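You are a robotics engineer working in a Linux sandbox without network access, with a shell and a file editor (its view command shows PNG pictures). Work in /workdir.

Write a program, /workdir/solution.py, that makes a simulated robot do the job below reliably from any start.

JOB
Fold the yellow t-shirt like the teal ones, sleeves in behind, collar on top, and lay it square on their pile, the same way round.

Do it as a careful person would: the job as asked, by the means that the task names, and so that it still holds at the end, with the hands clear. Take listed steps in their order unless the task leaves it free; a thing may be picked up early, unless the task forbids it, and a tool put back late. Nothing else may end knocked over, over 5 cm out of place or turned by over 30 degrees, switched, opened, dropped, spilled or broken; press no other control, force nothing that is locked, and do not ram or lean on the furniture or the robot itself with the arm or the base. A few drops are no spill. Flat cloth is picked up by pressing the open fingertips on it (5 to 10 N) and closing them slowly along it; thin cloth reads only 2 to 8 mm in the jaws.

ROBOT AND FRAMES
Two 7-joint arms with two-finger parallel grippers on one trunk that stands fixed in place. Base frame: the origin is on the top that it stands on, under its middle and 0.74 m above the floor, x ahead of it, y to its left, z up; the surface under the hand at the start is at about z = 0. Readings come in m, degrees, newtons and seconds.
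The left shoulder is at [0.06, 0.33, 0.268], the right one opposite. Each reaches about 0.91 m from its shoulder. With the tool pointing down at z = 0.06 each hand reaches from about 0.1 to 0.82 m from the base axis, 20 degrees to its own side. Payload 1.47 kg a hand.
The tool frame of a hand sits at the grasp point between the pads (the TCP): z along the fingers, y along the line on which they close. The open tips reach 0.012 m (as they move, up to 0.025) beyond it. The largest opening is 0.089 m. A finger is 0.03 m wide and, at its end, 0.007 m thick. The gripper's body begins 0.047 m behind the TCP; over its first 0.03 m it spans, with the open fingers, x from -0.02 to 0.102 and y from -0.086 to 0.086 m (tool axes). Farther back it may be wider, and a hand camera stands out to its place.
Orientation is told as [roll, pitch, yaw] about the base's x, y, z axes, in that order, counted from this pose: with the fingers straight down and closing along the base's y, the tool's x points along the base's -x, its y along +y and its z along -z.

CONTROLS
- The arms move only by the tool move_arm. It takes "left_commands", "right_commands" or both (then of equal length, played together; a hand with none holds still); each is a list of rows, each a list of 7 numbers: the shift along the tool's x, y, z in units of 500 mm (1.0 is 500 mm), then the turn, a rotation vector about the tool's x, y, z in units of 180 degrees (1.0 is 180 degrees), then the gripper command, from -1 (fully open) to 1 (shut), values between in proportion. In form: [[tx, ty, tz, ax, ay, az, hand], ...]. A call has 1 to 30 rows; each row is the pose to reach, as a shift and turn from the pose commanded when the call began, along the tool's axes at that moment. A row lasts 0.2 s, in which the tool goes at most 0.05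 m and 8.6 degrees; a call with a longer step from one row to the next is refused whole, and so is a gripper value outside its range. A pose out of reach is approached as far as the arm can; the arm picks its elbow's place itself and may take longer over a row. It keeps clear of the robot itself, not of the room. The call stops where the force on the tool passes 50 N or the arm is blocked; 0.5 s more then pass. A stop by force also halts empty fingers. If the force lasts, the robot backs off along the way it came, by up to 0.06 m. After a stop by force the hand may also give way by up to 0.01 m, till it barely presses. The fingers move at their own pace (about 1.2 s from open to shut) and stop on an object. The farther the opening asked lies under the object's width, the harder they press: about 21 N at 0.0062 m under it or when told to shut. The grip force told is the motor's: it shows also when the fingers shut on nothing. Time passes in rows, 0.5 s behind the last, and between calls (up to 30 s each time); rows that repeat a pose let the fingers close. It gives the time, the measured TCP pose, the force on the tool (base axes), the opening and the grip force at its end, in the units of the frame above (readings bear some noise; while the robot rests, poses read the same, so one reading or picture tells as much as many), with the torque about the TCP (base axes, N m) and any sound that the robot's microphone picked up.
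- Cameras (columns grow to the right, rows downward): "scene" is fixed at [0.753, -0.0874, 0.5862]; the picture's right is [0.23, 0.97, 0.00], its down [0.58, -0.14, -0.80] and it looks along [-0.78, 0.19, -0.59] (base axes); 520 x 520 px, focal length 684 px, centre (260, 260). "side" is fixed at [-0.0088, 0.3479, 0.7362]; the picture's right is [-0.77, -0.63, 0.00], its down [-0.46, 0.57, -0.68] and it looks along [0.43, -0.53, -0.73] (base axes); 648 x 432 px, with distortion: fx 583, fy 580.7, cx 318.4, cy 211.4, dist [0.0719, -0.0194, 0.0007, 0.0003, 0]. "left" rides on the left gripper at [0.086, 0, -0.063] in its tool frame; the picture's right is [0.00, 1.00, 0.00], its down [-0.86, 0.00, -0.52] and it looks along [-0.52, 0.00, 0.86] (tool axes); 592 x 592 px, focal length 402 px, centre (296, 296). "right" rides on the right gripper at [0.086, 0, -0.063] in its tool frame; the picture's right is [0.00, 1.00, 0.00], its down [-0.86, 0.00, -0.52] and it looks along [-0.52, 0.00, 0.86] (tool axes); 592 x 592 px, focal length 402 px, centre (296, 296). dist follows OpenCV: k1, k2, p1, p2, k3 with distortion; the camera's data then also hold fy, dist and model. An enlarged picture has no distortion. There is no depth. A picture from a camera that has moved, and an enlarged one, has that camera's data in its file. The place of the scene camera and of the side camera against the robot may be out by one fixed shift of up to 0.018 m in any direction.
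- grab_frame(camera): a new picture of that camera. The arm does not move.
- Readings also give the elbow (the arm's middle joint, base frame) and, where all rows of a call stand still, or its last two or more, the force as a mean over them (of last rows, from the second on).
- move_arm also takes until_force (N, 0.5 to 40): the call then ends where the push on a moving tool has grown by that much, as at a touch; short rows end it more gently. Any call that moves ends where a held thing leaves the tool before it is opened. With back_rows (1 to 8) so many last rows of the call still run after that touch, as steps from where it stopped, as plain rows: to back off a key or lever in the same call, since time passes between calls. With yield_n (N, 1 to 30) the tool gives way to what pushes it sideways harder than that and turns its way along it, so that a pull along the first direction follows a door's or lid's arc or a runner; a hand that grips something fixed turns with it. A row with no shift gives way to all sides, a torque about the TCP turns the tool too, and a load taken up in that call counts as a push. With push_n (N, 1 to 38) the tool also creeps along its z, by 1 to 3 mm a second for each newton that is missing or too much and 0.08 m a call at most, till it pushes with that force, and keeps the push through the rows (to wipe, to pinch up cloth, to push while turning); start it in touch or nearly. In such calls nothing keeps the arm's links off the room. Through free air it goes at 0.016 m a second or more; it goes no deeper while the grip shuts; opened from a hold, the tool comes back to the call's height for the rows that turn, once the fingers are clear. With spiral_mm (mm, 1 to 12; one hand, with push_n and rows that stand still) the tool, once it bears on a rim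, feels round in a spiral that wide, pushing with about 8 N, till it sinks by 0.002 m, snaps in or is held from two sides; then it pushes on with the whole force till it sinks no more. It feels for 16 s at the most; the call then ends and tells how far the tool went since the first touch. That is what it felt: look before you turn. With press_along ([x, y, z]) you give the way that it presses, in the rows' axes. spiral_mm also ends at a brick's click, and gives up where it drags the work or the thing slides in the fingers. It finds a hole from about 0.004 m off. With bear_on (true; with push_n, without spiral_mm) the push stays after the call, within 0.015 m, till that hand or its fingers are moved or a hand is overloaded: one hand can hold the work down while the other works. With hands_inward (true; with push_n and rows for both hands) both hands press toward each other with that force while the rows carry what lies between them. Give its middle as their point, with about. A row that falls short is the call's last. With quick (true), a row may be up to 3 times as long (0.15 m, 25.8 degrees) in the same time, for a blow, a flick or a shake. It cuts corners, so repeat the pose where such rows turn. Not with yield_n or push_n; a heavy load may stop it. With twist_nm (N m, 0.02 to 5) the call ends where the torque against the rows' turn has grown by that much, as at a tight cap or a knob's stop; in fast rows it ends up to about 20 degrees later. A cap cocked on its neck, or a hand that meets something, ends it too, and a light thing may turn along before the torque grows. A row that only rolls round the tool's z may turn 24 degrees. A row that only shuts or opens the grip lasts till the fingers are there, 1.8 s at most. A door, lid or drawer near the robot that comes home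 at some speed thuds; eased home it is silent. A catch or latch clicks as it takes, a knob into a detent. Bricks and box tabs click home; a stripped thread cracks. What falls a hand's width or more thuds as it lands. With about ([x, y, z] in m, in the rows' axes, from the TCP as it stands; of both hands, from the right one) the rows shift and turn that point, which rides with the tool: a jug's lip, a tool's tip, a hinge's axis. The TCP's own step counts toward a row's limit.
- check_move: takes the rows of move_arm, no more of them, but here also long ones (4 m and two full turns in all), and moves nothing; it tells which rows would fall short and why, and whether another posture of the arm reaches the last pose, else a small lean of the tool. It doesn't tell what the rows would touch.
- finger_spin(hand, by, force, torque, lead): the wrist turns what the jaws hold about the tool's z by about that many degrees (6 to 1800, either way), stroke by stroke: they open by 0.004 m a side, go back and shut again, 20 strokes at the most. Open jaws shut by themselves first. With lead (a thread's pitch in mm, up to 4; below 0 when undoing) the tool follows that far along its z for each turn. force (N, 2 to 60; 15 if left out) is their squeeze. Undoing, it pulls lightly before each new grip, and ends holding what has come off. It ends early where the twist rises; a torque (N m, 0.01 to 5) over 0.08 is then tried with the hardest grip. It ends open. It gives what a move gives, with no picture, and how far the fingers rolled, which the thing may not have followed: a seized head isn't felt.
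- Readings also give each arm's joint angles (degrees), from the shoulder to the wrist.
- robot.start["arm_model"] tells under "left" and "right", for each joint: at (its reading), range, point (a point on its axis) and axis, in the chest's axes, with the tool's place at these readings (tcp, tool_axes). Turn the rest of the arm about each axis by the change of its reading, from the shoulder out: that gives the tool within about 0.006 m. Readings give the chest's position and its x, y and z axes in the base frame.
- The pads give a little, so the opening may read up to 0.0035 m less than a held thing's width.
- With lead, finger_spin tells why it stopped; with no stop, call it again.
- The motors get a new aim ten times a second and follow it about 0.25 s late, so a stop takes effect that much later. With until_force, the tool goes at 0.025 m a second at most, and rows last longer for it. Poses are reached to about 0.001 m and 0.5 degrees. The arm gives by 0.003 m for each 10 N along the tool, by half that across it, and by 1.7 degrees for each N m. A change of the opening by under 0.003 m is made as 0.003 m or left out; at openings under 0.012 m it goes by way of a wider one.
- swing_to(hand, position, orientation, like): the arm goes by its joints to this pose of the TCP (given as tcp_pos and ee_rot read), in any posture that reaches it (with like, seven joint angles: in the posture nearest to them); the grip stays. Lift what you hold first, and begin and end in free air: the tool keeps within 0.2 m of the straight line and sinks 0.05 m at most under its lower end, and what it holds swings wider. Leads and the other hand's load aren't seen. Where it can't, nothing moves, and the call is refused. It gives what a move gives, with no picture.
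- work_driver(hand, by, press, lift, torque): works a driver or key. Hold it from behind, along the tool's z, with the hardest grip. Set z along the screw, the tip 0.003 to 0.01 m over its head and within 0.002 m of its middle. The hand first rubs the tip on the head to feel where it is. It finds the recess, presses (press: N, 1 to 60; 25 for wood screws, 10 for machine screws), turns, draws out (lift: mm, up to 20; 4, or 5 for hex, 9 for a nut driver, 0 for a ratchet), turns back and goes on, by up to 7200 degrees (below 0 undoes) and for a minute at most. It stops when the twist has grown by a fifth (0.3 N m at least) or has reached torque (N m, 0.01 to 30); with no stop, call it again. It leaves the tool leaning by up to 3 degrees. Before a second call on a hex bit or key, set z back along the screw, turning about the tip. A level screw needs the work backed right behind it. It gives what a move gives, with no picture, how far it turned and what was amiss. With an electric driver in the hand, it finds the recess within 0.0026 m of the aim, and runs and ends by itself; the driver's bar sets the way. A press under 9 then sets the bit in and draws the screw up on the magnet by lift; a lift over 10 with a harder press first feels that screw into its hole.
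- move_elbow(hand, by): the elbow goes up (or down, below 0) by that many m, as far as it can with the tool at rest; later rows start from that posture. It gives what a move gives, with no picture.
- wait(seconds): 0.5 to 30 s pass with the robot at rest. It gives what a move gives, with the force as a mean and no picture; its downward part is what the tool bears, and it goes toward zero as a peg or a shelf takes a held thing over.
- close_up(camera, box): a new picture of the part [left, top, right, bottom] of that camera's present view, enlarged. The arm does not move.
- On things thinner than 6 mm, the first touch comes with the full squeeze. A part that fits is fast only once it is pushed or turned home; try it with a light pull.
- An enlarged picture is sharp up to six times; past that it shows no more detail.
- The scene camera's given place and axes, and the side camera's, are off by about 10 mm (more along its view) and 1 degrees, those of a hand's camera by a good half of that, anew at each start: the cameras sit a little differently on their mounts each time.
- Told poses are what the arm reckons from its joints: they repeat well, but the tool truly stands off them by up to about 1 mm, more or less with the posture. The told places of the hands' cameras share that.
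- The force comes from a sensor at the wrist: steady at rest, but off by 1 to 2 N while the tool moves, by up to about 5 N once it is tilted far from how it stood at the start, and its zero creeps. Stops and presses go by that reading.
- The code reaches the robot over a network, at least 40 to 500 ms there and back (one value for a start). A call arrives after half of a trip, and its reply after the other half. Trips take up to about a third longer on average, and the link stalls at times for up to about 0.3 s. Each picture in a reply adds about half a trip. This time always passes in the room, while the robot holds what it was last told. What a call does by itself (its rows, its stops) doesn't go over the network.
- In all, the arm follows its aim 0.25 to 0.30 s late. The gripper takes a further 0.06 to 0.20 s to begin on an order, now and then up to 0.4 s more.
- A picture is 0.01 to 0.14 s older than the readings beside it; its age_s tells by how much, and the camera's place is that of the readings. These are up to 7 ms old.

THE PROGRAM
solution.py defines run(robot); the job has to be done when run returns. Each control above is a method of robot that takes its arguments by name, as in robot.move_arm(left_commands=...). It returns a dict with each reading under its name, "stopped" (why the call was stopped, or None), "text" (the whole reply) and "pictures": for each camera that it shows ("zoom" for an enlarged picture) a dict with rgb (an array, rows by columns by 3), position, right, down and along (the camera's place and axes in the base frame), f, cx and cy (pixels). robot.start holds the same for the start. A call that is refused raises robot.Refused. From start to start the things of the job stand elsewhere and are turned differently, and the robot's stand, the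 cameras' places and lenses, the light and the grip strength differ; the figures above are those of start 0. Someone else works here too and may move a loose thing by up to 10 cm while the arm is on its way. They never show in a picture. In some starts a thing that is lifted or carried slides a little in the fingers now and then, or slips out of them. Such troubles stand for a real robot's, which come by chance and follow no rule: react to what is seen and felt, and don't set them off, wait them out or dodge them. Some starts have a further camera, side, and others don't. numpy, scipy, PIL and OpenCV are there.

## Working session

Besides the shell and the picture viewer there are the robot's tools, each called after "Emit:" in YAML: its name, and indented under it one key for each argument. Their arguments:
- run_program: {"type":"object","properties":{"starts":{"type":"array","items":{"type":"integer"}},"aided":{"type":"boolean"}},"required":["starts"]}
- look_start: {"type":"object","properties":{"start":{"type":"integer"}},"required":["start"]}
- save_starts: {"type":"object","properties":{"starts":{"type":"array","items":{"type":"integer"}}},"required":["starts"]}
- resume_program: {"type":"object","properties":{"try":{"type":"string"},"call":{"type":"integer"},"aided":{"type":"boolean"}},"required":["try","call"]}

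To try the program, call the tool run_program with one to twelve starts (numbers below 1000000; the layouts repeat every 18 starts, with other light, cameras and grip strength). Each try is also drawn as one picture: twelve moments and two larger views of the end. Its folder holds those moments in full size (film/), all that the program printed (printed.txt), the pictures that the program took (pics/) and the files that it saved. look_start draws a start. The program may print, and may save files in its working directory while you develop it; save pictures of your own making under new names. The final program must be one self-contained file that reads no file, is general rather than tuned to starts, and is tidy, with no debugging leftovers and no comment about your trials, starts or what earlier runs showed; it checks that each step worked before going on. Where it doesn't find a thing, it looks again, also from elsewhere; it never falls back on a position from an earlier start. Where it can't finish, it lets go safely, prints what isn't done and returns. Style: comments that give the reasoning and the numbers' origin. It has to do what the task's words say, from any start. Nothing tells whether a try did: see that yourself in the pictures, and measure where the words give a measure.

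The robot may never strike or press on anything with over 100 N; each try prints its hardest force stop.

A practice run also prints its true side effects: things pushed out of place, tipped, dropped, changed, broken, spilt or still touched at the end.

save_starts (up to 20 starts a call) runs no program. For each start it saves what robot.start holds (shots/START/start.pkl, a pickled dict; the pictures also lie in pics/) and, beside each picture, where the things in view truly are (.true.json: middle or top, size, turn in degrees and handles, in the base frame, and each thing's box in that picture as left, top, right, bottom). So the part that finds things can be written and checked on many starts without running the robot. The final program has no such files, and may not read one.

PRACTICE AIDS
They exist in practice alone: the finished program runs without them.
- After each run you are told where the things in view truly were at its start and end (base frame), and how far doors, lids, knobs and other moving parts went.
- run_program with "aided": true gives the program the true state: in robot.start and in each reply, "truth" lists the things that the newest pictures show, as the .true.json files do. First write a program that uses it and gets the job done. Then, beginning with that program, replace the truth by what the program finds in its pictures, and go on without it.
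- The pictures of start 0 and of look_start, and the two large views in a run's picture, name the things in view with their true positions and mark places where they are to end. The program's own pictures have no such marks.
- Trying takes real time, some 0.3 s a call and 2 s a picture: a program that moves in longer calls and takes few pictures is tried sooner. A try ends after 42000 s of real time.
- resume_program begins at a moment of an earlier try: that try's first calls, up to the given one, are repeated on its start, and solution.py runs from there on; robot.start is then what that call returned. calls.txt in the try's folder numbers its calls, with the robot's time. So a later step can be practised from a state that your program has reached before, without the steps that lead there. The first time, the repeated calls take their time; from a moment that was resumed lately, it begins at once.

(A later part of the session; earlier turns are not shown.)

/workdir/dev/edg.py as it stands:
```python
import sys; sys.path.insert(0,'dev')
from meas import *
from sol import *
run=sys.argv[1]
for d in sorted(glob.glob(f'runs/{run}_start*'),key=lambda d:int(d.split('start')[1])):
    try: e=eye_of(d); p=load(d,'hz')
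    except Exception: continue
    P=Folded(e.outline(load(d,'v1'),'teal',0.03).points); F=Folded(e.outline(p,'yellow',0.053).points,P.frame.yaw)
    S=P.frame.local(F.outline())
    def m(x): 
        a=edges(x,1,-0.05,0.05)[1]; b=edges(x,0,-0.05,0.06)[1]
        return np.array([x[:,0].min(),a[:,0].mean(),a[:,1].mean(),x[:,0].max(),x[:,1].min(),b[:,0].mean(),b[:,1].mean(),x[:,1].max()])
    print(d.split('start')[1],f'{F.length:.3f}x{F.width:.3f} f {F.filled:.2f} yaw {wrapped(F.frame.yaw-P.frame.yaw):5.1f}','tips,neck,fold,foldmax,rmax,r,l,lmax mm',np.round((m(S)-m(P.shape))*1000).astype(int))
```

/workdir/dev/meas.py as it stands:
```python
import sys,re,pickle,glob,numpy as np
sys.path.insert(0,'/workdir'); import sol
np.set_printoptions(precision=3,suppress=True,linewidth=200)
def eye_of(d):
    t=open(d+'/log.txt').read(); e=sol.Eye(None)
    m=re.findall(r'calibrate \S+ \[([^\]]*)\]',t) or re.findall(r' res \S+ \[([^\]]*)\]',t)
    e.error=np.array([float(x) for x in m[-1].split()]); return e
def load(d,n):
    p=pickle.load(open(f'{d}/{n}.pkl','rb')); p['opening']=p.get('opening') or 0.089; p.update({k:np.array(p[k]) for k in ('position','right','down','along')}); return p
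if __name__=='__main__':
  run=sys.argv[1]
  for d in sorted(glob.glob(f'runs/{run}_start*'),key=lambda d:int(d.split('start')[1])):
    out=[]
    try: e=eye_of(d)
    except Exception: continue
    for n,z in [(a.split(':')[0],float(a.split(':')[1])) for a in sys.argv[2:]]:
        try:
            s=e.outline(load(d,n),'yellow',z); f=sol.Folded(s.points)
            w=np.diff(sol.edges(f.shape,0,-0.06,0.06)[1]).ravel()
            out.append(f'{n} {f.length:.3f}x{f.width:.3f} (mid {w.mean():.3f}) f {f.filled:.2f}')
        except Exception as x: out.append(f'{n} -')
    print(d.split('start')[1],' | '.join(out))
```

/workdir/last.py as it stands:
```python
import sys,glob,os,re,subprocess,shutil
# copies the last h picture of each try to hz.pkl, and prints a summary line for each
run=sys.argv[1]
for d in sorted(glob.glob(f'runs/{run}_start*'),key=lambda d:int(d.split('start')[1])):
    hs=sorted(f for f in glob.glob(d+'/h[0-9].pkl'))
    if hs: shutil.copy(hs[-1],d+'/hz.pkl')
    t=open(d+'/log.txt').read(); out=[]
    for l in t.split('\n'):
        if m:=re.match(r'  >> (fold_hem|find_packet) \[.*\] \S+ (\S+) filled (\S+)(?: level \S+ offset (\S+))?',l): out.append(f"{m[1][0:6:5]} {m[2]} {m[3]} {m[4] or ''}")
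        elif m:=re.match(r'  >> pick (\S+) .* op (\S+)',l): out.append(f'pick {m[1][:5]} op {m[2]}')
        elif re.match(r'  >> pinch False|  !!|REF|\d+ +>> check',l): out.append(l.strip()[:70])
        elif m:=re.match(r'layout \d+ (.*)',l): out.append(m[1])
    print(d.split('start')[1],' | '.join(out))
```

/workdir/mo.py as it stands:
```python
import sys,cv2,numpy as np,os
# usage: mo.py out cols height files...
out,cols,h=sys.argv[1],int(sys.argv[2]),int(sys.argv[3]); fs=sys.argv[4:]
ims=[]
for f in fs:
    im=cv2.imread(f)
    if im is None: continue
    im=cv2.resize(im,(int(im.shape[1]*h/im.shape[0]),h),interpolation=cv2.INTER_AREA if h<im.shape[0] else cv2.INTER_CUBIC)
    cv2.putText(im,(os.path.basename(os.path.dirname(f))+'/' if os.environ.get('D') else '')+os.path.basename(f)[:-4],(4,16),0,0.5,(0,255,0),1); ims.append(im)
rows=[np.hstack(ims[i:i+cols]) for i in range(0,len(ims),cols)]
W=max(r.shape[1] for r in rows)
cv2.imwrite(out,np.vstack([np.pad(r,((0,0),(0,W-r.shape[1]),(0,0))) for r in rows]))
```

Emit:
run_program:
  starts: [0,1,2,3,4,5,6,7,10,11,12,16]
  aided: true

```text
start 0: the program ran to its end; ended at 180 s after 82 calls; force stops 0; side effects: none; picture: runs/012_start0/film.png
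truly, at the start (base frame, m): yellow t-shirt middle [0.278, 0.023, 0.002], its own corners (two of the hem, then the upper outer ends) [[0.452, 0.209, 0.002], [0.507, -0.087, 0.003], [0.221, -0.222, 0.003], [0.137, 0.231, 0.003]], the middle of its top edge [0.101, -0.01, 0.002], 100% lying open; folded teal t-shirt middle [0.425, -0.343, 0.03], turned 94.0 degrees; folded teal t-shirt middle [0.42, -0.35, 0.01], turned 91.0 degrees
truly, at the end (base frame, m): yellow t-shirt middle [0.442, -0.342, 0.053], its own corners (two of the hem, then the upper outer ends) [[0.341, -0.398, 0.046], [0.339, -0.303, 0.051], [0.436, -0.385, 0.052], [0.422, -0.31, 0.052]], the middle of its top edge [0.342, -0.346, 0.049], 27% lying open; folded teal t-shirt middle [0.426, -0.344, 0.03], turned 94.0 degrees; folded teal t-shirt middle [0.42, -0.349, 0.01], turned 91.0 degrees; shelf pin box middle [0.39, 0.505, 0.009], turned 174.0 degrees
Done: the shirt is folded and lies square on the pile.

start 1: the program ran to its end; ended at 154 s after 81 calls; force stops 0; side effects: none; picture: runs/012_start1/film.png
truly, at the start (base frame, m): yellow t-shirt middle [0.351, 0.04, 0.002], its own corners (two of the hem, then the upper outer ends) [[0.523, 0.227, 0.002], [0.581, -0.068, 0.003], [0.296, -0.205, 0.003], [0.208, 0.246, 0.003]], the middle of its top edge [0.175, 0.005, 0.002], 100% lying open; folded teal t-shirt middle [0.424, -0.419, 0.03], turned 76.0 degrees; folded teal t-shirt middle [0.42, -0.423, 0.01], turned 73.0 degrees
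truly, at the end (base frame, m): yellow t-shirt middle [0.438, -0.424, 0.054], its own corners (two of the hem, then the upper outer ends) [[0.34, -0.44, 0.045], [0.355, -0.385, 0.057], [0.413, -0.458, 0.051], [0.426, -0.377, 0.053]], the middle of its top edge [0.338, -0.393, 0.053], 27% lying open; folded teal t-shirt middle [0.425, -0.42, 0.03], turned 76.0 degrees; folded teal t-shirt middle [0.42, -0.423, 0.01], turned 73.0 degrees
Done: the shirt is folded and lies square on the pile.

start 2: the program ran to its end; ended at 123 s after 60 calls; force stops 0; side effects: none; picture: runs/012_start2/film.png
truly, at the start (base frame, m): yellow t-shirt middle [0.293, -0.067, 0.002], its own corners (two of the hem, then the upper outer ends) [[0.467, 0.119, 0.002], [0.522, -0.177, 0.003], [0.236, -0.312, 0.003], [0.152, 0.141, 0.003]], the middle of its top edge [0.116, -0.1, 0.002], 100% lying open; folded teal t-shirt middle [0.362, -0.463, 0.03], turned 120.0 degrees; folded teal t-shirt middle [0.362, -0.47, 0.01], turned 118.0 degrees
truly, at the end (base frame, m): yellow t-shirt middle [0.254, -0.087, 0.014], its own corners (two of the hem, then the upper outer ends) [[0.334, -0.141, 0.026], [0.262, -0.1, 0.034], [0.207, -0.05, 0.028], [0.221, -0.11, 0.015]], the middle of its top edge [0.129, -0.099, 0.002], 31% lying open; shelf pin box middle [0.44, 0.405, 0.009], turned 174.0 degrees; wax tin middle [0.3, 0.47, 0.009], turned 78.0 degrees; brown mailer left inner wall middle [0.445, 0.501, 0.002], turned to 0.0 degrees (shut 90.0, open 0.0); brown mailer left wall top middle [0.445, 0.535, 0.002], turned to 0.0 degrees (shut 90.0, open 0.0); brown mailer left outer wall middle [0.445, 0.57, 0.002], turned to -0.0 degrees (shut 90.0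, open 0.0); brown mailer left back ear middle [0.356, 0.579, 0.002], turned to 0.0 degrees (shut 90.0, open 0.0); brown mailer left lid wing middle [0.265, 0.59, 0.002], turned to 0.0 degrees (shut 90.0, open 0.0); brown mailer left front ear middle [0.534, 0.579, 0.002], turned to -0.0 degrees (shut 90.0, open 0.0); folded teal t-shirt middle [0.362, -0.463, 0.03], turned 120.0 degrees; brown mailer back wall middle [0.354, 0.7, 0.002], turned to -0.0 degrees (shut 90.0, open 0.0); folded teal t-shirt middle [0.362, -0.47, 0.01], turned 118.0 degrees; brown mailer middle [0.445, 0.7, 0.002], turned 90.0 degrees; brown mailer lid middle [0.266, 0.7, 0.002], turned to -0.0 degrees (shut 90.0, open 0.0)
truly, parts that move: brown mailer left inner wall turns from 90 (shut) to 0 (open) degrees: 0 at the start, 0 to 0 on the way, 0 at the end; brown mailer left wall top turns from 90 (shut) to 0 (open) degrees: 0 at the start, 0 to 0 on the way, 0 at the end; brown mailer left outer wall turns from 90 (shut) to 0 (open) degrees: -0 at the start, -0 to -0 on the way, -0 at the end; brown mailer left back ear turns from 90 (shut) to 0 (open) degrees: 0 at the start, 0 to 0 on the way, 0 at the end; brown mailer left lid wing turns from 90 (shut) to 0 (open) degrees: 0 at the start, 0 to 0 on the way, 0 at the end; brown mailer left front ear turns from 90 (shut) to 0 (open) degrees: -0 at the start, -0 to -0 on the way, -0 at the end; brown mailer back wall turns from 90 (shut) to 0 (open) degrees: -0 at the start, -0 to -0 on the way, -0 at the end; brown mailer lid turns from 90 (shut) to 0 (open) degrees: -0 at the start, -0 to -0 on the way, -0 at the end
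Stopped, as the shirt is not folded like the teal ones. Not done: laying the shirt on the pile, smoothing it, leaving it neat and square.

start 3: the program ran to its end; ended at 169 s after 80 calls; force stops 0; side effects: none; picture: runs/012_start3/film.png
truly, at the start (base frame, m): yellow t-shirt middle [0.27, 0.044, 0.002], its own corners (two of the hem, then the upper outer ends) [[0.459, 0.215, 0.002], [0.489, -0.085, 0.003], [0.193, -0.195, 0.003], [0.146, 0.263, 0.003]], the middle of its top edge [0.091, 0.026, 0.002], 100% lying open; folded teal t-shirt middle [0.391, -0.335, 0.03], turned 85.0 degrees; folded teal t-shirt middle [0.386, -0.34, 0.01], turned 83.0 degrees
truly, at the end (base frame, m): yellow t-shirt middle [0.407, -0.339, 0.053], its own corners (two of the hem, then the upper outer ends) [[0.297, -0.37, 0.049], [0.314, -0.276, 0.048], [0.389, -0.387, 0.05], [0.397, -0.307, 0.057]], the middle of its top edge [0.309, -0.325, 0.05], 26% lying open; folded teal t-shirt middle [0.394, -0.336, 0.03], turned 85.0 degrees; folded teal t-shirt middle [0.388, -0.34, 0.01], turned 83.0 degrees
Done: the shirt is folded and lies square on the pile.

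start 4: the program ran to its end; ended at 103 s after 47 calls; force stops 0; side effects: none; picture: runs/012_start4/film.png
truly, at the start (base frame, m): yellow t-shirt middle [0.28, -0.043, 0.002], its own corners (two of the hem, then the upper outer ends) [[0.447, 0.149, 0.002], [0.513, -0.145, 0.003], [0.232, -0.29, 0.003], [0.131, 0.159, 0.003]], the middle of its top edge [0.105, -0.083, 0.002], 100% lying open; folded teal t-shirt middle [0.345, -0.474, 0.03], turned 82.0 degrees; folded teal t-shirt middle [0.34, -0.478, 0.01], turned 79.0 degrees
truly, at the end (base frame, m): yellow t-shirt middle [0.211, -0.026, 0.018], its own corners (two of the hem, then the upper outer ends) [[0.211, -0.009, 0.047], [0.207, -0.046, 0.054], [0.21, -0.032, 0.018], [0.2, -0.057, 0.01]], the middle of its top edge [0.113, -0.08, 0.002], 20% lying open
Stopped, as the shirt is not folded like the teal ones. Not done: laying the shirt on the pile, smoothing it, leaving it neat and square.

start 5: the program ran to its end; ended at 115 s after 59 calls; force stops 0; side effects: none; picture: runs/012_start5/film.png
truly, at the start (base frame, m): yellow t-shirt middle [0.273, 0.026, 0.002], its own corners (two of the hem, then the upper outer ends) [[0.49, 0.16, 0.002], [0.465, -0.14, 0.003], [0.154, -0.195, 0.003], [0.191, 0.264, 0.003]], the middle of its top edge [0.094, 0.041, 0.002], 100% lying open; folded teal t-shirt middle [0.292, -0.365, 0.03], turned 118.0 degrees; folded teal t-shirt middle [0.291, -0.373, 0.01], turned 115.0 degrees
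truly, at the end (base frame, m): yellow t-shirt middle [0.26, -0.378, 0.079], its own corners (two of the hem, then the upper outer ends) [[0.281, -0.392, 0.042], [0.251, -0.346, 0.042], [0.269, -0.408, 0.065], [0.232, -0.367, 0.068]], the middle of its top edge [0.224, -0.395, 0.042], 16% lying open; folded teal t-shirt middle [0.292, -0.365, 0.03], turned 118.0 degrees; folded teal t-shirt middle [0.291, -0.373, 0.01], turned 115.0 degrees
Stopped, as the shirt is not folded like the teal ones. Not done: laying the shirt on the pile, smoothing it, leaving it neat and square.

start 6: the program ran to its end; ended at 145 s after 76 calls; force stops 0; side effects: none; picture: runs/012_start6/film.png
truly, at the start (base frame, m): yellow t-shirt middle [0.317, 0.004, 0.002], its own corners (two of the hem, then the upper outer ends) [[0.515, 0.163, 0.002], [0.528, -0.138, 0.003], [0.226, -0.231, 0.003], [0.206, 0.229, 0.003]], the middle of its top edge [0.137, -0.004, 0.002], 100% lying open; folded teal t-shirt middle [0.283, -0.432, 0.03], turned 93.0 degrees; folded teal t-shirt middle [0.277, -0.438, 0.01], turned 91.0 degrees
truly, at the end (base frame, m): yellow t-shirt middle [0.294, -0.433, 0.054], its own corners (two of the hem, then the upper outer ends) [[0.195, -0.49, 0.052], [0.209, -0.397, 0.049], [0.277, -0.477, 0.051], [0.277, -0.404, 0.057]], the middle of its top edge [0.192, -0.437, 0.043], 27% lying open; folded teal t-shirt middle [0.283, -0.433, 0.03], turned 93.0 degrees; shelf pin box middle [0.44, 0.455, 0.009], turned 174.0 degrees; folded teal t-shirt middle [0.277, -0.438, 0.01], turned 90.0 degrees; brown mailer left inner wall middle [0.445, 0.551, 0.002], turned to 0.0 degrees (shut 90.0, open 0.0); brown mailer left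 wall top middle [0.445, 0.585, 0.002], turned to 0.0 degrees (shut 90.0, open 0.0); brown mailer left outer wall middle [0.445, 0.62, 0.002], turned to -0.0 degrees (shut 90.0, open 0.0); brown mailer left front ear middle [0.534, 0.629, 0.002], turned to -0.0 degrees (shut 90.0, open 0.0)
truly, parts that move: brown mailer left inner wall turns from 90 (shut) to 0 (open) degrees: 0 at the start, 0 to 0 on the way, 0 at the end; brown mailer left wall top turns from 90 (shut) to 0 (open) degrees: 0 at the start, 0 to 0 on the way, 0 at the end; brown mailer left outer wall turns from 90 (shut) to 0 (open) degrees: -0 at the start, -0 to -0 on the way, -0 at the end; brown mailer left front ear turns from 90 (shut) to 0 (open) degrees: -0 at the start, -0 to -0 on the way, -0 at the end
Done: the shirt is folded and lies square on the pile.

start 7: the program ran to its end; ended at 165 s after 83 calls; force stops 0; side effects: none; picture: runs/012_start7/film.png
truly, at the start (base frame, m): yellow t-shirt middle [0.373, 0.031, 0.002], its own corners (two of the hem, then the upper outer ends) [[0.571, 0.191, 0.002], [0.585, -0.11, 0.003], [0.283, -0.204, 0.003], [0.261, 0.256, 0.003]], the middle of its top edge [0.193, 0.022, 0.002], 100% lying open; folded teal t-shirt middle [0.376, -0.371, 0.03], turned 109.0 degrees; folded teal t-shirt middle [0.373, -0.382, 0.01], turned 107.0 degrees
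truly, at the end (base frame, m): yellow t-shirt middle [0.383, -0.363, 0.053], its own corners (two of the hem, then the upper outer ends) [[0.284, -0.42, 0.05], [0.281, -0.376, 0.051], [0.387, -0.413, 0.051], [0.374, -0.329, 0.053]], the middle of its top edge [0.3, -0.38, 0.054], 28% lying open; folded teal t-shirt middle [0.379, -0.37, 0.03], turned 109.0 degrees; folded teal t-shirt middle [0.375, -0.381, 0.01], turned 106.0 degrees
Done: the shirt is folded and lies square on the pile.

start 10: the program ran to its end; ended at 138 s after 72 calls; force stops 0; side effects: none; picture: runs/012_start10/film.png
truly, at the start (base frame, m): yellow t-shirt middle [0.288, -0.018, 0.002], its own corners (two of the hem, then the upper outer ends) [[0.444, 0.183, 0.002], [0.527, -0.107, 0.002], [0.254, -0.267, 0.003], [0.128, 0.175, 0.003]], the middle of its top edge [0.115, -0.068, 0.002], 100% lying open; folded teal t-shirt middle [0.269, -0.433, 0.03], turned 59.0 degrees; folded teal t-shirt middle [0.268, -0.438, 0.01], turned 57.0 degrees
truly, at the end (base frame, m): yellow t-shirt middle [0.276, -0.439, 0.054], its own corners (two of the hem, then the upper outer ends) [[0.16, -0.424, 0.055], [0.219, -0.38, 0.059], [0.235, -0.469, 0.052], [0.286, -0.397, 0.054]], the middle of its top edge [0.194, -0.384, 0.045], 27% lying open; shelf pin box middle [0.39, 0.455, 0.009], turned 174.0 degrees; folded teal t-shirt middle [0.27, -0.434, 0.03], turned 59.0 degrees; folded teal t-shirt middle [0.268, -0.438, 0.01], turned 57.0 degrees; brown mailer left inner wall middle [0.395, 0.551, 0.002], turned to 0.0 degrees (shut 90.0, open 0.0); wax tin middle [0.25, 0.52, 0.009], turned 78.0 degrees; brown mailer left wall top middle [0.395, 0.585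, 0.002], turned to 0.0 degrees (shut 90.0, open 0.0); brown mailer left outer wall middle [0.395, 0.62, 0.002], turned to -0.0 degrees (shut 90.0, open 0.0); brown mailer left back ear middle [0.306, 0.629, 0.002], turned to 0.0 degrees (shut 90.0, open 0.0); brown mailer left front ear middle [0.484, 0.629, 0.002], turned to -0.0 degrees (shut 90.0, open 0.0); brown mailer left lid wing middle [0.215, 0.64, 0.002], turned to 0.0 degrees (shut 90.0, open 0.0)
truly, parts that move: brown mailer left inner wall turns from 90 (shut) to 0 (open) degrees: 0 at the start, 0 to 0 on the way, 0 at the end; brown mailer left wall top turns from 90 (shut) to 0 (open) degrees: 0 at the start, 0 to 0 on the way, 0 at the end; brown mailer left outer wall turns from 90 (shut) to 0 (open) degrees: -0 at the start, -0 to -0 on the way, -0 at the end; brown mailer left back ear turns from 90 (shut) to 0 (open) degrees: 0 at the start, 0 to 0 on the way, 0 at the end; brown mailer left front ear turns from 90 (shut) to 0 (open) degrees: -0 at the start, -0 to -0 on the way, -0 at the end; brown mailer left lid wing turns from 90 (shut) to 0 (open) degrees: 0 at the start, 0 to 0 on the way, 0 at the end
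Done: the shirt is folded and lies square on the pile.

start 11: the program ran to its end; ended at 139 s after 73 calls; force stops 0; side effects: none; picture: runs/012_start11/film.png
truly, at the start (base frame, m): yellow t-shirt middle [0.284, 0.055, 0.002], its own corners (two of the hem, then the upper outer ends) [[0.465, 0.234, 0.002], [0.509, -0.063, 0.003], [0.218, -0.187, 0.003], [0.15, 0.268, 0.003]], the middle of its top edge [0.106, 0.029, 0.002], 100% lying open; folded teal t-shirt middle [0.333, -0.353, 0.03], turned 107.0 degrees; folded teal t-shirt middle [0.33, -0.363, 0.01], turned 104.0 degrees
truly, at the end (base frame, m): yellow t-shirt middle [0.348, -0.352, 0.054], its own corners (two of the hem, then the upper outer ends) [[0.265, -0.416, 0.044], [0.251, -0.334, 0.049], [0.355, -0.398, 0.052], [0.329, -0.334, 0.058]], the middle of its top edge [0.247, -0.382, 0.046], 26% lying open; folded teal t-shirt middle [0.333, -0.353, 0.03], turned 107.0 degrees
Done: the shirt is folded and lies square on the pile.

start 12: the program ran to its end; ended at 151 s after 73 calls; force stops 0; side effects: none; picture: runs/012_start12/film.png
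truly, at the start (base frame, m): yellow t-shirt middle [0.255, 0.052, 0.002], its own corners (two of the hem, then the upper outer ends) [[0.492, 0.146, 0.002], [0.416, -0.145, 0.003], [0.099, -0.145, 0.003], [0.216, 0.3, 0.003]], the middle of its top edge [0.081, 0.098, 0.002], 100% lying open; folded teal t-shirt middle [0.375, -0.368, 0.03], turned 86.0 degrees; folded teal t-shirt middle [0.37, -0.372, 0.01], turned 84.0 degrees
truly, at the end (base frame, m): yellow t-shirt middle [0.385, -0.37, 0.054], its own corners (two of the hem, then the upper outer ends) [[0.279, -0.408, 0.05], [0.285, -0.328, 0.052], [0.374, -0.403, 0.048], [0.378, -0.337, 0.054]], the middle of its top edge [0.284, -0.355, 0.06], 26% lying open; folded teal t-shirt middle [0.375, -0.368, 0.03], turned 86.0 degrees; folded teal t-shirt middle [0.37, -0.372, 0.01], turned 84.0 degrees; brown mailer left outer wall middle [0.395, 0.67, 0.002], turned to -0.0 degrees (shut 90.0, open 0.0); brown mailer left front ear middle [0.484, 0.679, 0.002], turned to -0.0 degrees (shut 90.0, open 0.0)
truly, parts that move: brown mailer left inner wall turns from 90 (shut) to 0 (open) degrees: 0 at the start, 0 to 0 on the way, 0 at the end; brown mailer left wall top turns from 90 (shut) to 0 (open) degrees: 0 at the start, 0 to 0 on the way, 0 at the end; brown mailer left outer wall turns from 90 (shut) to 0 (open) degrees: -0 at the start, -0 to -0 on the way, -0 at the end; brown mailer left back ear turns from 90 (shut) to 0 (open) degrees: 0 at the start, 0 to 0 on the way, 0 at the end; brown mailer left front ear turns from 90 (shut) to 0 (open) degrees: -0 at the start, -0 to -0 on the way, -0 at the end
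Done: the shirt is folded and lies square on the pile.

start 16: the program ran to its end; ended at 57 s after 30 calls; force stops 0; side effects: none; picture: runs/012_start16/film.png
truly, at the start (base frame, m): yellow t-shirt middle [0.322, 0.045, 0.002], its own corners (two of the hem, then the upper outer ends) [[0.508, 0.219, 0.002], [0.544, -0.08, 0.002], [0.249, -0.195, 0.003], [0.195, 0.262, 0.003]], the middle of its top edge [0.143, 0.024, 0.002], 100% lying open; folded teal t-shirt middle [0.403, -0.391, 0.03], turned 59.0 degrees; folded teal t-shirt middle [0.401, -0.396, 0.01], turned 56.0 degrees; shelf pin box middle [0.44, 0.505, 0.009], turned 174.0 degrees
truly, at the end (base frame, m): yellow t-shirt middle [0.328, 0.041, 0.003], its own corners (two of the hem, then the upper outer ends) [[0.508, 0.219, 0.002], [0.547, -0.077, 0.002], [0.251, -0.191, 0.003], [0.247, 0.096, 0.021]], the middle of its top edge [0.148, 0.029, 0.002], 97% lying open; shelf pin box middle [0.44, 0.505, 0.009], turned 174.0 degrees; wax tin middle [0.3, 0.57, 0.009], turned 78.0 degrees; brown mailer left inner wall middle [0.445, 0.601, 0.002], turned to 0.0 degrees (shut 90.0, open 0.0); brown mailer left wall top middle [0.445, 0.635, 0.002], turned to 0.0 degrees (shut 90.0, open 0.0); brown mailer left outer wall middle [0.445, 0.67, 0.002], turned to -0.0 degrees (shut 90.0, open 0.0); brown mailer left back ear middle [0.356, 0.679, 0.002], turned to 0.0 degrees (shut 90.0, open 0.0); brown mailer left lid wing middle [0.265, 0.69, 0.002], turned to 0.0 degrees (shut 90.0, open 0.0); brown mailer left front ear middle [0.534, 0.679, 0.002], turned to -0.0 degrees (shut 90.0, open 0.0)
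truly, parts that move: brown mailer left inner wall turns from 90 (shut) to 0 (open) degrees: 0 at the start, 0 to 0 on the way, 0 at the end; brown mailer left wall top turns from 90 (shut) to 0 (open) degrees: 0 at the start, 0 to 0 on the way, 0 at the end; brown mailer left outer wall turns from 90 (shut) to 0 (open) degrees: -0 at the start, -0 to -0 on the way, -0 at the end; brown mailer left back ear turns from 90 (shut) to 0 (open) degrees: 0 at the start, 0 to 0 on the way, 0 at the end; brown mailer left lid wing turns from 90 (shut) to 0 (open) degrees: 0 at the start, 0 to 0 on the way, 0 at the end; brown mailer left front ear turns from 90 (shut) to 0 (open) degrees: -0 at the start, -0 to -0 on the way, -0 at the end
Stopped, as it found no way there; nothing moved. Not done: folding in the left side, folding in the right side, folding up the hem, laying the shirt on the pile, smoothing it, leaving it neat and square.
```

```bash
cd /workdir; python3 last.py 012; python3 dev/edg.py 012; for s in 16 4; do echo "=== $s"; grep -v '^      ' runs/012_start$s/log.txt | cut -c1-200 | sed -n '18,200p'; done
```

```text
0 {'fault': 'arch', 'when': 'b-', 'hand': 'right', 'row': 4} | !! injected | fh 0.193x0.177 0.88  | pick 0.138 op 0.0099 | fp 0.197x0.171 0.90 0.0059 | fp 0.199x0.170 0.91 0.0095
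1 {'fault': 'shift', 'when': ('fold_side', (1,)), 'd': (0.06, 0.05, 8)} | !! injected {'fault': 'shift', 'when': ('fold_side', (1,)), 'd': (0.06 | fh 0.199x0.182 0.90  | pick 0.148 op 0.0088 | fp 0.201x0.173 0.87 0.0081 | fp 0.204x0.170 0.89 0.0095
2 {'fault': 'arch', 'when': 'c', 'hand': 'left', 'row': 6} | !! injected | fh 0.245x0.177 0.81 
3 {'fault': 'droppick'} | fh 0.199x0.173 0.89  | !! injected | !! pick Slipped('injected') | fp 0.194x0.174 0.95 0.3638 | pick 0.142 op 0.0088 | fp 0.197x0.169 0.89 0.0051 | fp 0.202x0.168 0.90 0.0086
4 {'fault': 'shift', 'when': ('fold_side', (-1,)), 'd': (0.04, 0.07, -10)} | !! injected {'fault': 'shift', 'when': ('fold_side', (-1,)), 'd': (0.0 | fh 0.201x0.169 0.68 
5 {'fault': 'dropcarry'} | fh 0.204x0.181 0.84  | pick 0.148 op 0.0083 | !! injected | !! lay Slipped('injected') | fp 0.174x0.190 0.66 0.0620
6 {'fault': 'shift', 'when': ('fold_hem', ()), 'd': (0.05, -0.06, 10)} | !! injected {'fault': 'shift', 'when': ('fold_hem', ()), 'd': (0.05, - | fh 0.200x0.175 0.88  | pick 0.146 op 0.0087 | fp 0.204x0.166 0.89 0.0100 | fp 0.204x0.165 0.90 0.0074
7 {'fault': 'offlay', 'd': (0.02, 0.03, 0)} | fh 0.187x0.174 0.89  | pick 0.135 op 0.0092 | !! injected | fp 0.196x0.171 0.86 0.0327 | pick 0.143 op 0.008 | fp 0.192x0.176 0.91 0.0100 | fp 0.194x0.175 0.91 0.0089
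10 {'fault': 'shift', 'when': ('pick', None), 'd': (0.06, -0.05, 10)} | fh 0.199x0.180 0.85  | !! injected {'fault': 'shift', 'when': ('pick', None), 'd': (0.06, -0. | pick None op 0.0672 | fp 0.201x0.179 0.86 inf | pick 0.145 op 0.0084 | fp 0.203x0.169 0.86 0.0139 | fp 0.203x0.166 0.89 0.0120
11 {'fault': 'pile', 'd': (0.07, 0.06, 10)} | fh 0.204x0.175 0.85  | pick 0.148 op 0.0081 | !! injected; pile was [ 0.3327 -0.3509] 16.1 | fp 0.200x0.166 0.86 0.0051 | fp 0.204x0.162 0.89 0.0095
12 {'fault': 'pile', 'd': (-0.06, -0.07, -12)} | fh 0.192x0.175 0.91  | pick 0.140 op 0.0092 | !! injected; pile was [ 0.3757 -0.3662] -4.2 | fp 0.203x0.169 0.85 0.0090 | fp 0.203x0.167 0.89 0.0079
16 {'fault': 'arch', 'when': 'b+', 'hand': 'right', 'row': 6} | !! injected | REFUSED swing_to it found no way there; nothing moved | !! fold_side Refused('it found no way there; nothing moved')
0 0.199x0.169 f 0.91 yaw   0.7 tips,neck,fold,foldmax,rmax,r,l,lmax mm [ 0  4  9  9  2  0 -1 -1]
1 0.205x0.170 f 0.89 yaw   2.1 tips,neck,fold,foldmax,rmax,r,l,lmax mm [-5 -2  9  9  4  3 -2  0]
3 0.201x0.168 f 0.90 yaw  -1.1 tips,neck,fold,foldmax,rmax,r,l,lmax mm [-3  3  8  8  0  1 -3 -3]
=== 16
12 move_arm t=22.6 {} 
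13 PIC a2 {'centre': [0.322, 0.045, 0.002], 'top_z': 0.008, 'own_corners': [[0.508, 0.219, 0.002], [0.544, -0.08, 0.002], [0.249, -0.195, 0.003], [0.195, 0.262, 0.003]], 'lies_open': 1.0, 'neck': [0.1
14 move_arm t=25.7 {} 
15 PIC a3 {'centre': [0.322, 0.045, 0.002], 'top_z': 0.008, 'own_corners': [[0.508, 0.219, 0.002], [0.544, -0.08, 0.002], [0.249, -0.195, 0.003], [0.195, 0.262, 0.003]], 'lies_open': 1.0, 'neck': [0.1
  >> calibrate 0.0006 [ 0.0033  0.0016 -0.0043  0.0105  0.0037 -0.0016]
  >> measure shirt [0.1445 0.0233] 6.8 L 0.3830 collar 0.0135 lop 0.0006 pile [ 0.4032 -0.391 ] -31.7 0.191x0.171 filled 0.91
== fold_side after call 15
16 swing_to t=29.5 {} 
17 swing_to t=30.9 {} 
18 move_arm t=32.5 {} 
== mismatch after call 18
19 PIC m0 {'centre': [0.322, 0.045, 0.002], 'top_z': 0.008, 'own_corners': [[0.508, 0.219, 0.002], [0.544, -0.08, 0.002], [0.249, -0.195, 0.003], [0.195, 0.262, 0.003]], 'lies_open': 1.0, 'neck': [0.1
  >> mismatch 0.000
20 move_arm t=33.9 {} 
21 move_arm t=36.8 {'push_n': 7} 
  >> pinch True [0.0067, 0.0048]
  !! injected
22 move_arm t=40.8 {} 
23 move_arm t=42.8 {} 
24 move_arm t=46.6 {} 
25 move_arm t=50.3 {} 
26 PIC b+0 {'centre': [0.328, 0.041, 0.003], 'top_z': 0.022, 'own_corners': [[0.508, 0.219, 0.002], [0.547, -0.077, 0.002], [0.251, -0.191, 0.003], [0.247, 0.096, 0.021]], 'lies_open': 0.97, 'neck': [
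  >> track [0.1478 0.0297] 6.5 box [-0.0126 -0.236 ] [0.3833 0.1456]
27 swing_to t=52.4 {} 
REFUSED swing_to it found no way there; nothing moved
  !! fold_side Refused('it found no way there; nothing moved')
28 move_arm t=54.5 {} 
29 move_arm t=56.9 {} 
wall 436.0828289985657
=== 4
12 move_arm t=28.7 {} 
13 PIC a2 {'centre': [0.28, -0.043, 0.002], 'top_z': 0.008, 'own_corners': [[0.447, 0.149, 0.002], [0.513, -0.145, 0.003], [0.232, -0.29, 0.003], [0.131, 0.159, 0.003]], 'lies_open': 1.0, 'neck': [0.1
14 move_arm t=32.8 {} 
15 PIC a3 {'centre': [0.28, -0.043, 0.002], 'top_z': 0.008, 'own_corners': [[0.447, 0.149, 0.002], [0.513, -0.145, 0.003], [0.232, -0.29, 0.003], [0.131, 0.159, 0.003]], 'lies_open': 1.0, 'neck': [0.1
  >> calibrate 0.0005 [-0.0049 -0.0013  0.0134 -0.0026  0.0083  0.0046]
  >> measure shirt [ 0.1074 -0.0837] 12.9 L 0.3837 collar 0.0136 lop 0.0007 pile [ 0.3461 -0.4739] -8.8 0.191x0.172 filled 0.91
== fold_side after call 15
16 swing_to t=35.8 {} 
17 swing_to t=38.4 {} 
18 move_arm t=40.8 {} 
== mismatch after call 18
19 PIC m0 {'centre': [0.28, -0.043, 0.002], 'top_z': 0.008, 'own_corners': [[0.447, 0.149, 0.002], [0.513, -0.145, 0.003], [0.232, -0.29, 0.003], [0.131, 0.159, 0.003]], 'lies_open': 1.0, 'neck': [0.1
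  >> mismatch 0.000
20 move_arm t=42.4 {} 
21 move_arm t=45.9 {'push_n': 7} 
  >> pinch True [0.0032, 0.0035]
22 move_arm t=49.2 {} 
23 move_arm t=52.5 {} 
24 move_arm t=55.2 {} 
25 PIC b+0 {'centre': [0.288, -0.067, 0.004], 'top_z': 0.024, 'own_corners': [[0.468, 0.028, 0.01], [0.513, -0.143, 0.002], [0.231, -0.286, 0.002], [0.203, -0.088, 0.024]], 'lies_open': 0.8, 'neck': [
  >> track [ 0.108 -0.077] 12.3 box [-0.0127 -0.2363] [0.3834 0.0809]
== fold_side after call 25
  !! injected {'fault': 'shift', 'when': ('fold_side', (-1,)), 'd': (0.04, 0.07, -10), 'done': 1}
26 swing_to t=57.5 {} 
27 swing_to t=59.5 {} 
28 move_arm t=61.2 {} 
== mismatch after call 28
29 PIC m1 {'centre': [0.288, -0.067, 0.004], 'top_z': 0.024, 'own_corners': [[0.468, 0.028, 0.01], [0.513, -0.143, 0.002], [0.231, -0.286, 0.002], [0.203, -0.088, 0.024]], 'lies_open': 0.8, 'neck': [0
  >> mismatch 0.022
30 move_arm t=62.8 {} 
31 move_arm t=65.8 {'push_n': 7} 
  >> pinch True [0.0032, 0.0043]
32 move_arm t=68.9 {} 
33 move_arm t=72.1 {} 
34 move_arm t=75.0 {} 
35 PIC b-0 {'centre': [0.286, -0.019, 0.009], 'top_z': 0.037, 'own_corners': [[0.468, 0.028, 0.01], [0.505, -0.019, 0.013], [0.213, -0.032, 0.025], [0.198, -0.058, 0.012]], 'lies_open': 0.42, 'neck': 
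  >> track [ 0.1089 -0.0789] 12.5 box [-0.0098 -0.0791] [0.4018 0.0978]
== fold_hem after call 35
36 swing_to t=78.0 {} 
37 swing_to t=80.4 {} 
38 move_arm t=81.5 {} 
== mismatch after call 38
39 PIC m2 {'centre': [0.286, -0.019, 0.009], 'top_z': 0.037, 'own_corners': [[0.468, 0.028, 0.01], [0.505, -0.019, 0.013], [0.213, -0.032, 0.025], [0.198, -0.058, 0.012]], 'lies_open': 0.42, 'neck': [
  >> mismatch 0.000
40 move_arm t=84.1 {} 
41 move_arm t=87.0 {'push_n': 7} 
  >> pinch True [0.0041, 0.0035]
42 move_arm t=90.6 {} 
43 move_arm t=93.8 {} 
44 move_arm t=97.7 {} 
45 PIC c0 {'centre': [0.211, -0.026, 0.018], 'top_z': 0.055, 'own_corners': [[0.211, -0.009, 0.047], [0.207, -0.046, 0.054], [0.21, -0.032, 0.018], [0.2, -0.057, 0.01]], 'lies_open': 0.2, 'neck': [0.1
  >> track [ 0.1033 -0.0374] 2.1 box [-0.0107 -0.0669] [0.187  0.0879]
  >> fold_hem [ 0.1957 -0.0291] 16.9 0.201x0.169 filled 0.68
46 move_arm t=100.5 {} 
47 move_arm t=102.7 {} 
wall 1174.3712997436523Traceback (most recent call last):
  File "/workdir/dev/edg.py", line 13, in <module>
    print(d.split('start')[1],f'{F.length:.3f}x{F.width:.3f} f {F.filled:.2f} yaw {wrapped(F.frame.yaw-P.frame.yaw):5.1f}','tips,neck,fold,foldmax,rmax,r,l,lmax mm',np.round((m(S)-m(P.shape))*1000).astype(int))
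                                                                                                                                                                               ~^^^
  File "/workdir/dev/edg.py", line 11, in m
    a=edges(x,1,-0.05,0.05)[1]; b=edges(x,0,-0.05,0.06)[1]
                                  ~~~~~^^^^^^^^^^^^^^^^
  File "/workdir/sol.py", line 114, in edges
    return places, np.array([crossings(outline, axis, place) for place in places])
                             ~~~~~~~~~^^^^^^^^^^^^^^^^^^^^^^
  File "/workdir/sol.py", line 105, in crossings
    raise Trouble("the cloth has not the shape that it should have")
sol.Trouble: the cloth has not the shape that it should have
```

```bash
cd /workdir; cat stages.py; COLS=6 RES=0.001 python3 stages.py 012 hz
```

```text
import sys,glob,os,re,ast; sys.path.insert(0,'dev')
from vis import *
import json
# usage: stages.py run pic[,pic] [starts]   (a*, b*, c*: shirt frame, h*: pile frame)
run=sys.argv[1]; names=sys.argv[2].split(','); 
dirs=sorted(glob.glob(f'runs/{run}_start*'),key=lambda d:int(d.split('start')[1]))
if len(sys.argv)>3 and sys.argv[3]!='all': dirs=[f'runs/{run}_start{s}' for s in sys.argv[3].split(',')]
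res=float(os.environ.get('RES',0.0012)); cols=int(os.environ.get('COLS',6))
def truth(n):
    th={}
    for f in glob.glob(f'shots/{n%18}/pics/*.true.json'):
        for t in json.load(open(f))['things']: th[t['name']+('T' if t['centre'][2]>0.02 else '')]=t
    return th
ims=[]
for nm in names:
  for d in dirs:
    n=int(d.split('start')[1]); th=truth(n)
    if not os.path.exists(f'{d}/{nm}.pkl'): continue
    p=pickle.load(open(f'{d}/{nm}.pkl','rb'))
    if nm[0] in 'hp' or os.environ.get('PILE'):
        t=th['folded teal t-shirtT']; o=np.array(t['centre'][:2]); a=np.radians(t['yaw']-90); u=np.array([np.cos(a),np.sin(a)]); ur,vr,z=(-0.14,0.14),(-0.13,0.13),0.055
    else:
        t=th['yellow t-shirt']; o=np.array(t['neck'][:2]); u=np.mean(t['own_corners'][:2],0)[:2]-o; u/=np.linalg.norm(u)
        ur,vr,z=((-0.04,0.42),(-0.15,0.15),0.008) if nm[0]!='c' or os.environ.get('FULL') else ((-0.04,0.24),(-0.13,0.13),0.018)
        if nm[0]=='a' or nm[:2]=='b+': vr=(-0.26,0.26 if nm[0]=='a' else 0.13)
    im=ortho(p,o,u,z,ur,vr,res); im=np.clip(im*(185/np.percentile(im[...,0],90)),0,255).astype(np.uint8)
    if not os.environ.get('NOGRID'): im=grid(im,ur,vr,res)
    cv2.putText(im,f'{n} {nm}',(30,30),0,0.6,(0,255,0),2); ims.append(im)
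H=max(i.shape[0] for i in ims); ims=[np.pad(i,((0,H-i.shape[0]),(0,2),(0,0))) for i in ims]
rows=[np.hstack(ims[i:i+cols]) for i in range(0,len(ims),cols)]
W=max(r.shape[1] for r in rows)
cv2.imwrite(os.environ.get('OUT','view/a.png'),np.vstack([np.pad(r,((0,0),(0,W-r.shape[1]),(0,0))) for r in rows])[:,:,::-1])
```

View /workdir/view/a.png

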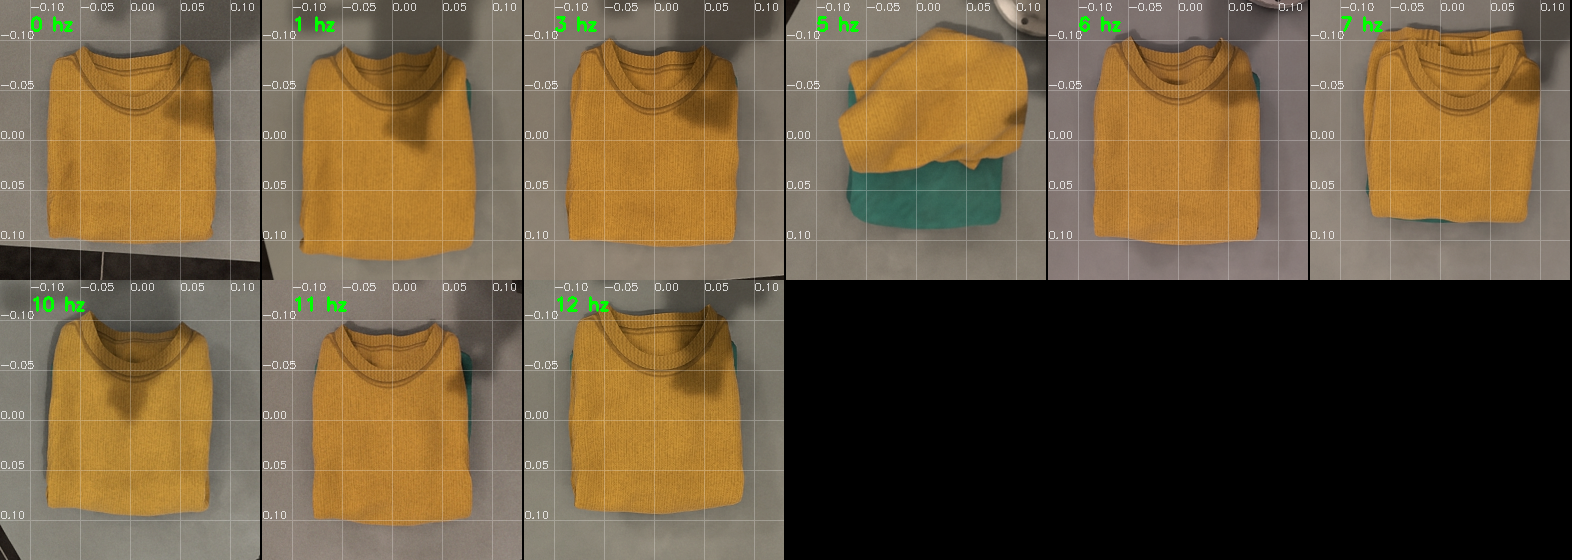

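```bash
cd /workdir; tail -22 runs/012_start16/log.txt | cut -c1-220; python3 mo.py view/b.png 4 400 runs/012_start16/b+0.png runs/012_start4/m1.png runs/012_start4/b-0.png runs/012_start4/c0.png runs/012_start2/c0.png runs/012_start2/c1.png runs/012_start5/h0.png runs/012_start0/b-0.png; ls runs/012_start2; grep -v '^      ' runs/012_start2/log.txt | cut -c1-160 | tail -32
```

```text
      l [0.4917, 0.1519, 0.059] [-0.3, -0.2, -173.3] F [-0.3, -0.2, -0.1] op 0.004 j [22.6, 15.2, -0.2, 128.7, -0.2, 36.4, 29.3]
      r [0.2395, 0.1295, 0.1125] [0.0, -0.3, -173.1] F [-0.2, -0.1, 0.0] op 0.0 j [63.8, 13.2, 4.9, 120.8, -1.2, 46.2, 62.6]
23 move_arm t=42.8 {} 
      l [0.4911, 0.1863, 0.0351] [0.2, 0.2, -172.9] F [0.1, -0.7, 0.7] op 0.004 j [19.6, 16.5, -1.2, 132.3, 0.8, 31.0, 24.9]
      r [0.2279, 0.2293, 0.0474] [-0.2, 0.1, -173.2] F [-0.1, -0.1, 0.0] op 0.0 j [68.4, 34.5, 5.6, 100.3, -4.5, 45.1, 69.4]
24 move_arm t=46.6 {} 
      l [0.4884, 0.2053, 0.1181] [0.2, 0.2, -172.9] F [0.1, -0.1, 0.0] op 0.03 j [18.0, 4.4, -1.8, 131.4, 0.3, 44.0, 23.1]
      r [0.2258, 0.2488, 0.1296] [-0.3, 0.2, -173.2] F [-0.2, 0.1, 0.2] op 0.03 j [68.9, 30.6, 6.4, 91.8, -3.9, 57.4, 69.6]
25 move_arm t=50.3 {} 
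      l [0.3798, 0.3401, 0.2237] [-0.2, 0.2, 179.8] F [0.2, 0.0, -0.3] op 0.03 j [10.3, -30.2, -10.6, 145.2, -6.1, 64.5, 3.5]
      r [0.3127, 0.0441, 0.3814] [0.3, 20.2, -173.1] F [0.0, 0.0, -0.1] op 0.0888 j [51.5, -14.8, 10.9, 111.5, -14.6, 72.1, 58.6]
26 PIC b+0 {'centre': [0.328, 0.041, 0.003], 'top_z': 0.022, 'own_corners': [[0.508, 0.219, 0.002], [0.547, -0.077, 0.002], [0.251, -0.191, 0.003], [0.247, 0.096, 0.021]], 'lies_open': 0.97, 'neck': [0.148, 0.029, 0.002]
  >> track [0.1478 0.0297] 6.5 box [-0.0126 -0.236 ] [0.3833 0.1456]
27 swing_to t=52.4 {} 
      r [0.4238, 0.1477, 0.142] [0.0, 0.3, -173.5] F [-0.2, -0.1, 0.2] op 0.0888 j [51.8, 29.5, 1.2, 91.3, -0.9, 59.1, 46.9]
REFUSED swing_to it found no way there; nothing moved
  !! fold_side Refused('it found no way there; nothing moved')
28 move_arm t=54.5 {} 
      l [0.3801, 0.3397, 0.2248] [-0.3, 0.1, 179.8] F [0.1, -0.4, -0.3] op 0.03 j [10.3, -30.0, -10.5, 144.9, -6.1, 64.8, 3.6]
29 move_arm t=56.9 {} 
      r [0.4234, 0.1471, 0.225] [-0.1, 0.0, -173.5] F [-0.2, -0.1, 0.1] op 0.03 j [51.4, 25.7, 1.6, 83.3, -0.7, 71.0, 46.6]
wall 436.0828289985657
a0.pkl
a0.png
a1.pkl
a1.png
a2.pkl
a2.png
a3.pkl
a3.png
b+0.pkl
b+0.png
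b-0.pkl
b-0.png
c0.pkl
c0.png
c1.pkl
c1.png
c2.pkl
c2.png
calls.txt
film
film.png
log.txt
m0.pkl
m0.png
m1.pkl
m1.png
m2.pkl
m2.png
m3.pkl
m3.png
pics
printed.txt
solution.py
v0.pkl
v0.png
v1.pkl
v1.png
39 PIC m2 {'centre': [0.297, -0.067, 0.007], 'top_z': 0.031, 'own_corners': [[0.487, 0.003, 0.011], [0.493, -0.049, 0.018], [0.199, -0.051, 0.028], [0.214, -0.1
  >> mismatch 0.000
40 move_arm t=77.2 {} 
41 move_arm t=80.0 {'push_n': 7} 
  >> pinch True [0.0036, 0.004]
  !! injected
42 move_arm t=83.8 {} 
43 move_arm t=85.8 {} 
44 move_arm t=89.6 {} 
45 move_arm t=94.4 {} 
46 PIC c0 {'centre': [0.297, -0.076, 0.011], 'top_z': 0.039, 'own_corners': [[0.431, -0.102, 0.01], [0.479, -0.046, 0.009], [0.205, -0.051, 0.028], [0.219, -0.1
47 swing_to t=96.4 {} 
48 PIC c1 {'centre': [0.297, -0.076, 0.011], 'top_z': 0.039, 'own_corners': [[0.431, -0.102, 0.01], [0.479, -0.046, 0.009], [0.205, -0.051, 0.028], [0.219, -0.1
  >> track [ 0.1313 -0.1004] 10.0 box [-0.012  -0.0812] [0.3653 0.0829]
49 swing_to t=98.6 {} 
50 swing_to t=101.6 {} 
51 move_arm t=102.8 {} 
== mismatch after call 51
52 PIC m3 {'centre': [0.297, -0.076, 0.011], 'top_z': 0.039, 'own_corners': [[0.431, -0.102, 0.01], [0.479, -0.046, 0.009], [0.205, -0.051, 0.028], [0.219, -0.1
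  >> mismatch 0.000
53 move_arm t=104.1 {} 
54 move_arm t=107.4 {'push_n': 9} 
  >> pinch True [0.0036]
55 move_arm t=110.9 {} 
56 move_arm t=113.7 {} 
57 move_arm t=118.2 {} 
58 PIC c2 {'centre': [0.254, -0.087, 0.014], 'top_z': 0.059, 'own_corners': [[0.334, -0.141, 0.026], [0.262, -0.1, 0.034], [0.207, -0.05, 0.028], [0.221, -0.11,
  >> track [ 0.1325 -0.1006] 10.2 box [-0.0124 -0.0912] [0.2297 0.0835]
  >> fold_hem [ 0.2404 -0.0825] 7.6 0.245x0.177 filled 0.81
59 move_arm t=120.5 {} 
60 move_arm t=122.5 {} 
wall 1428.1826841831207
```

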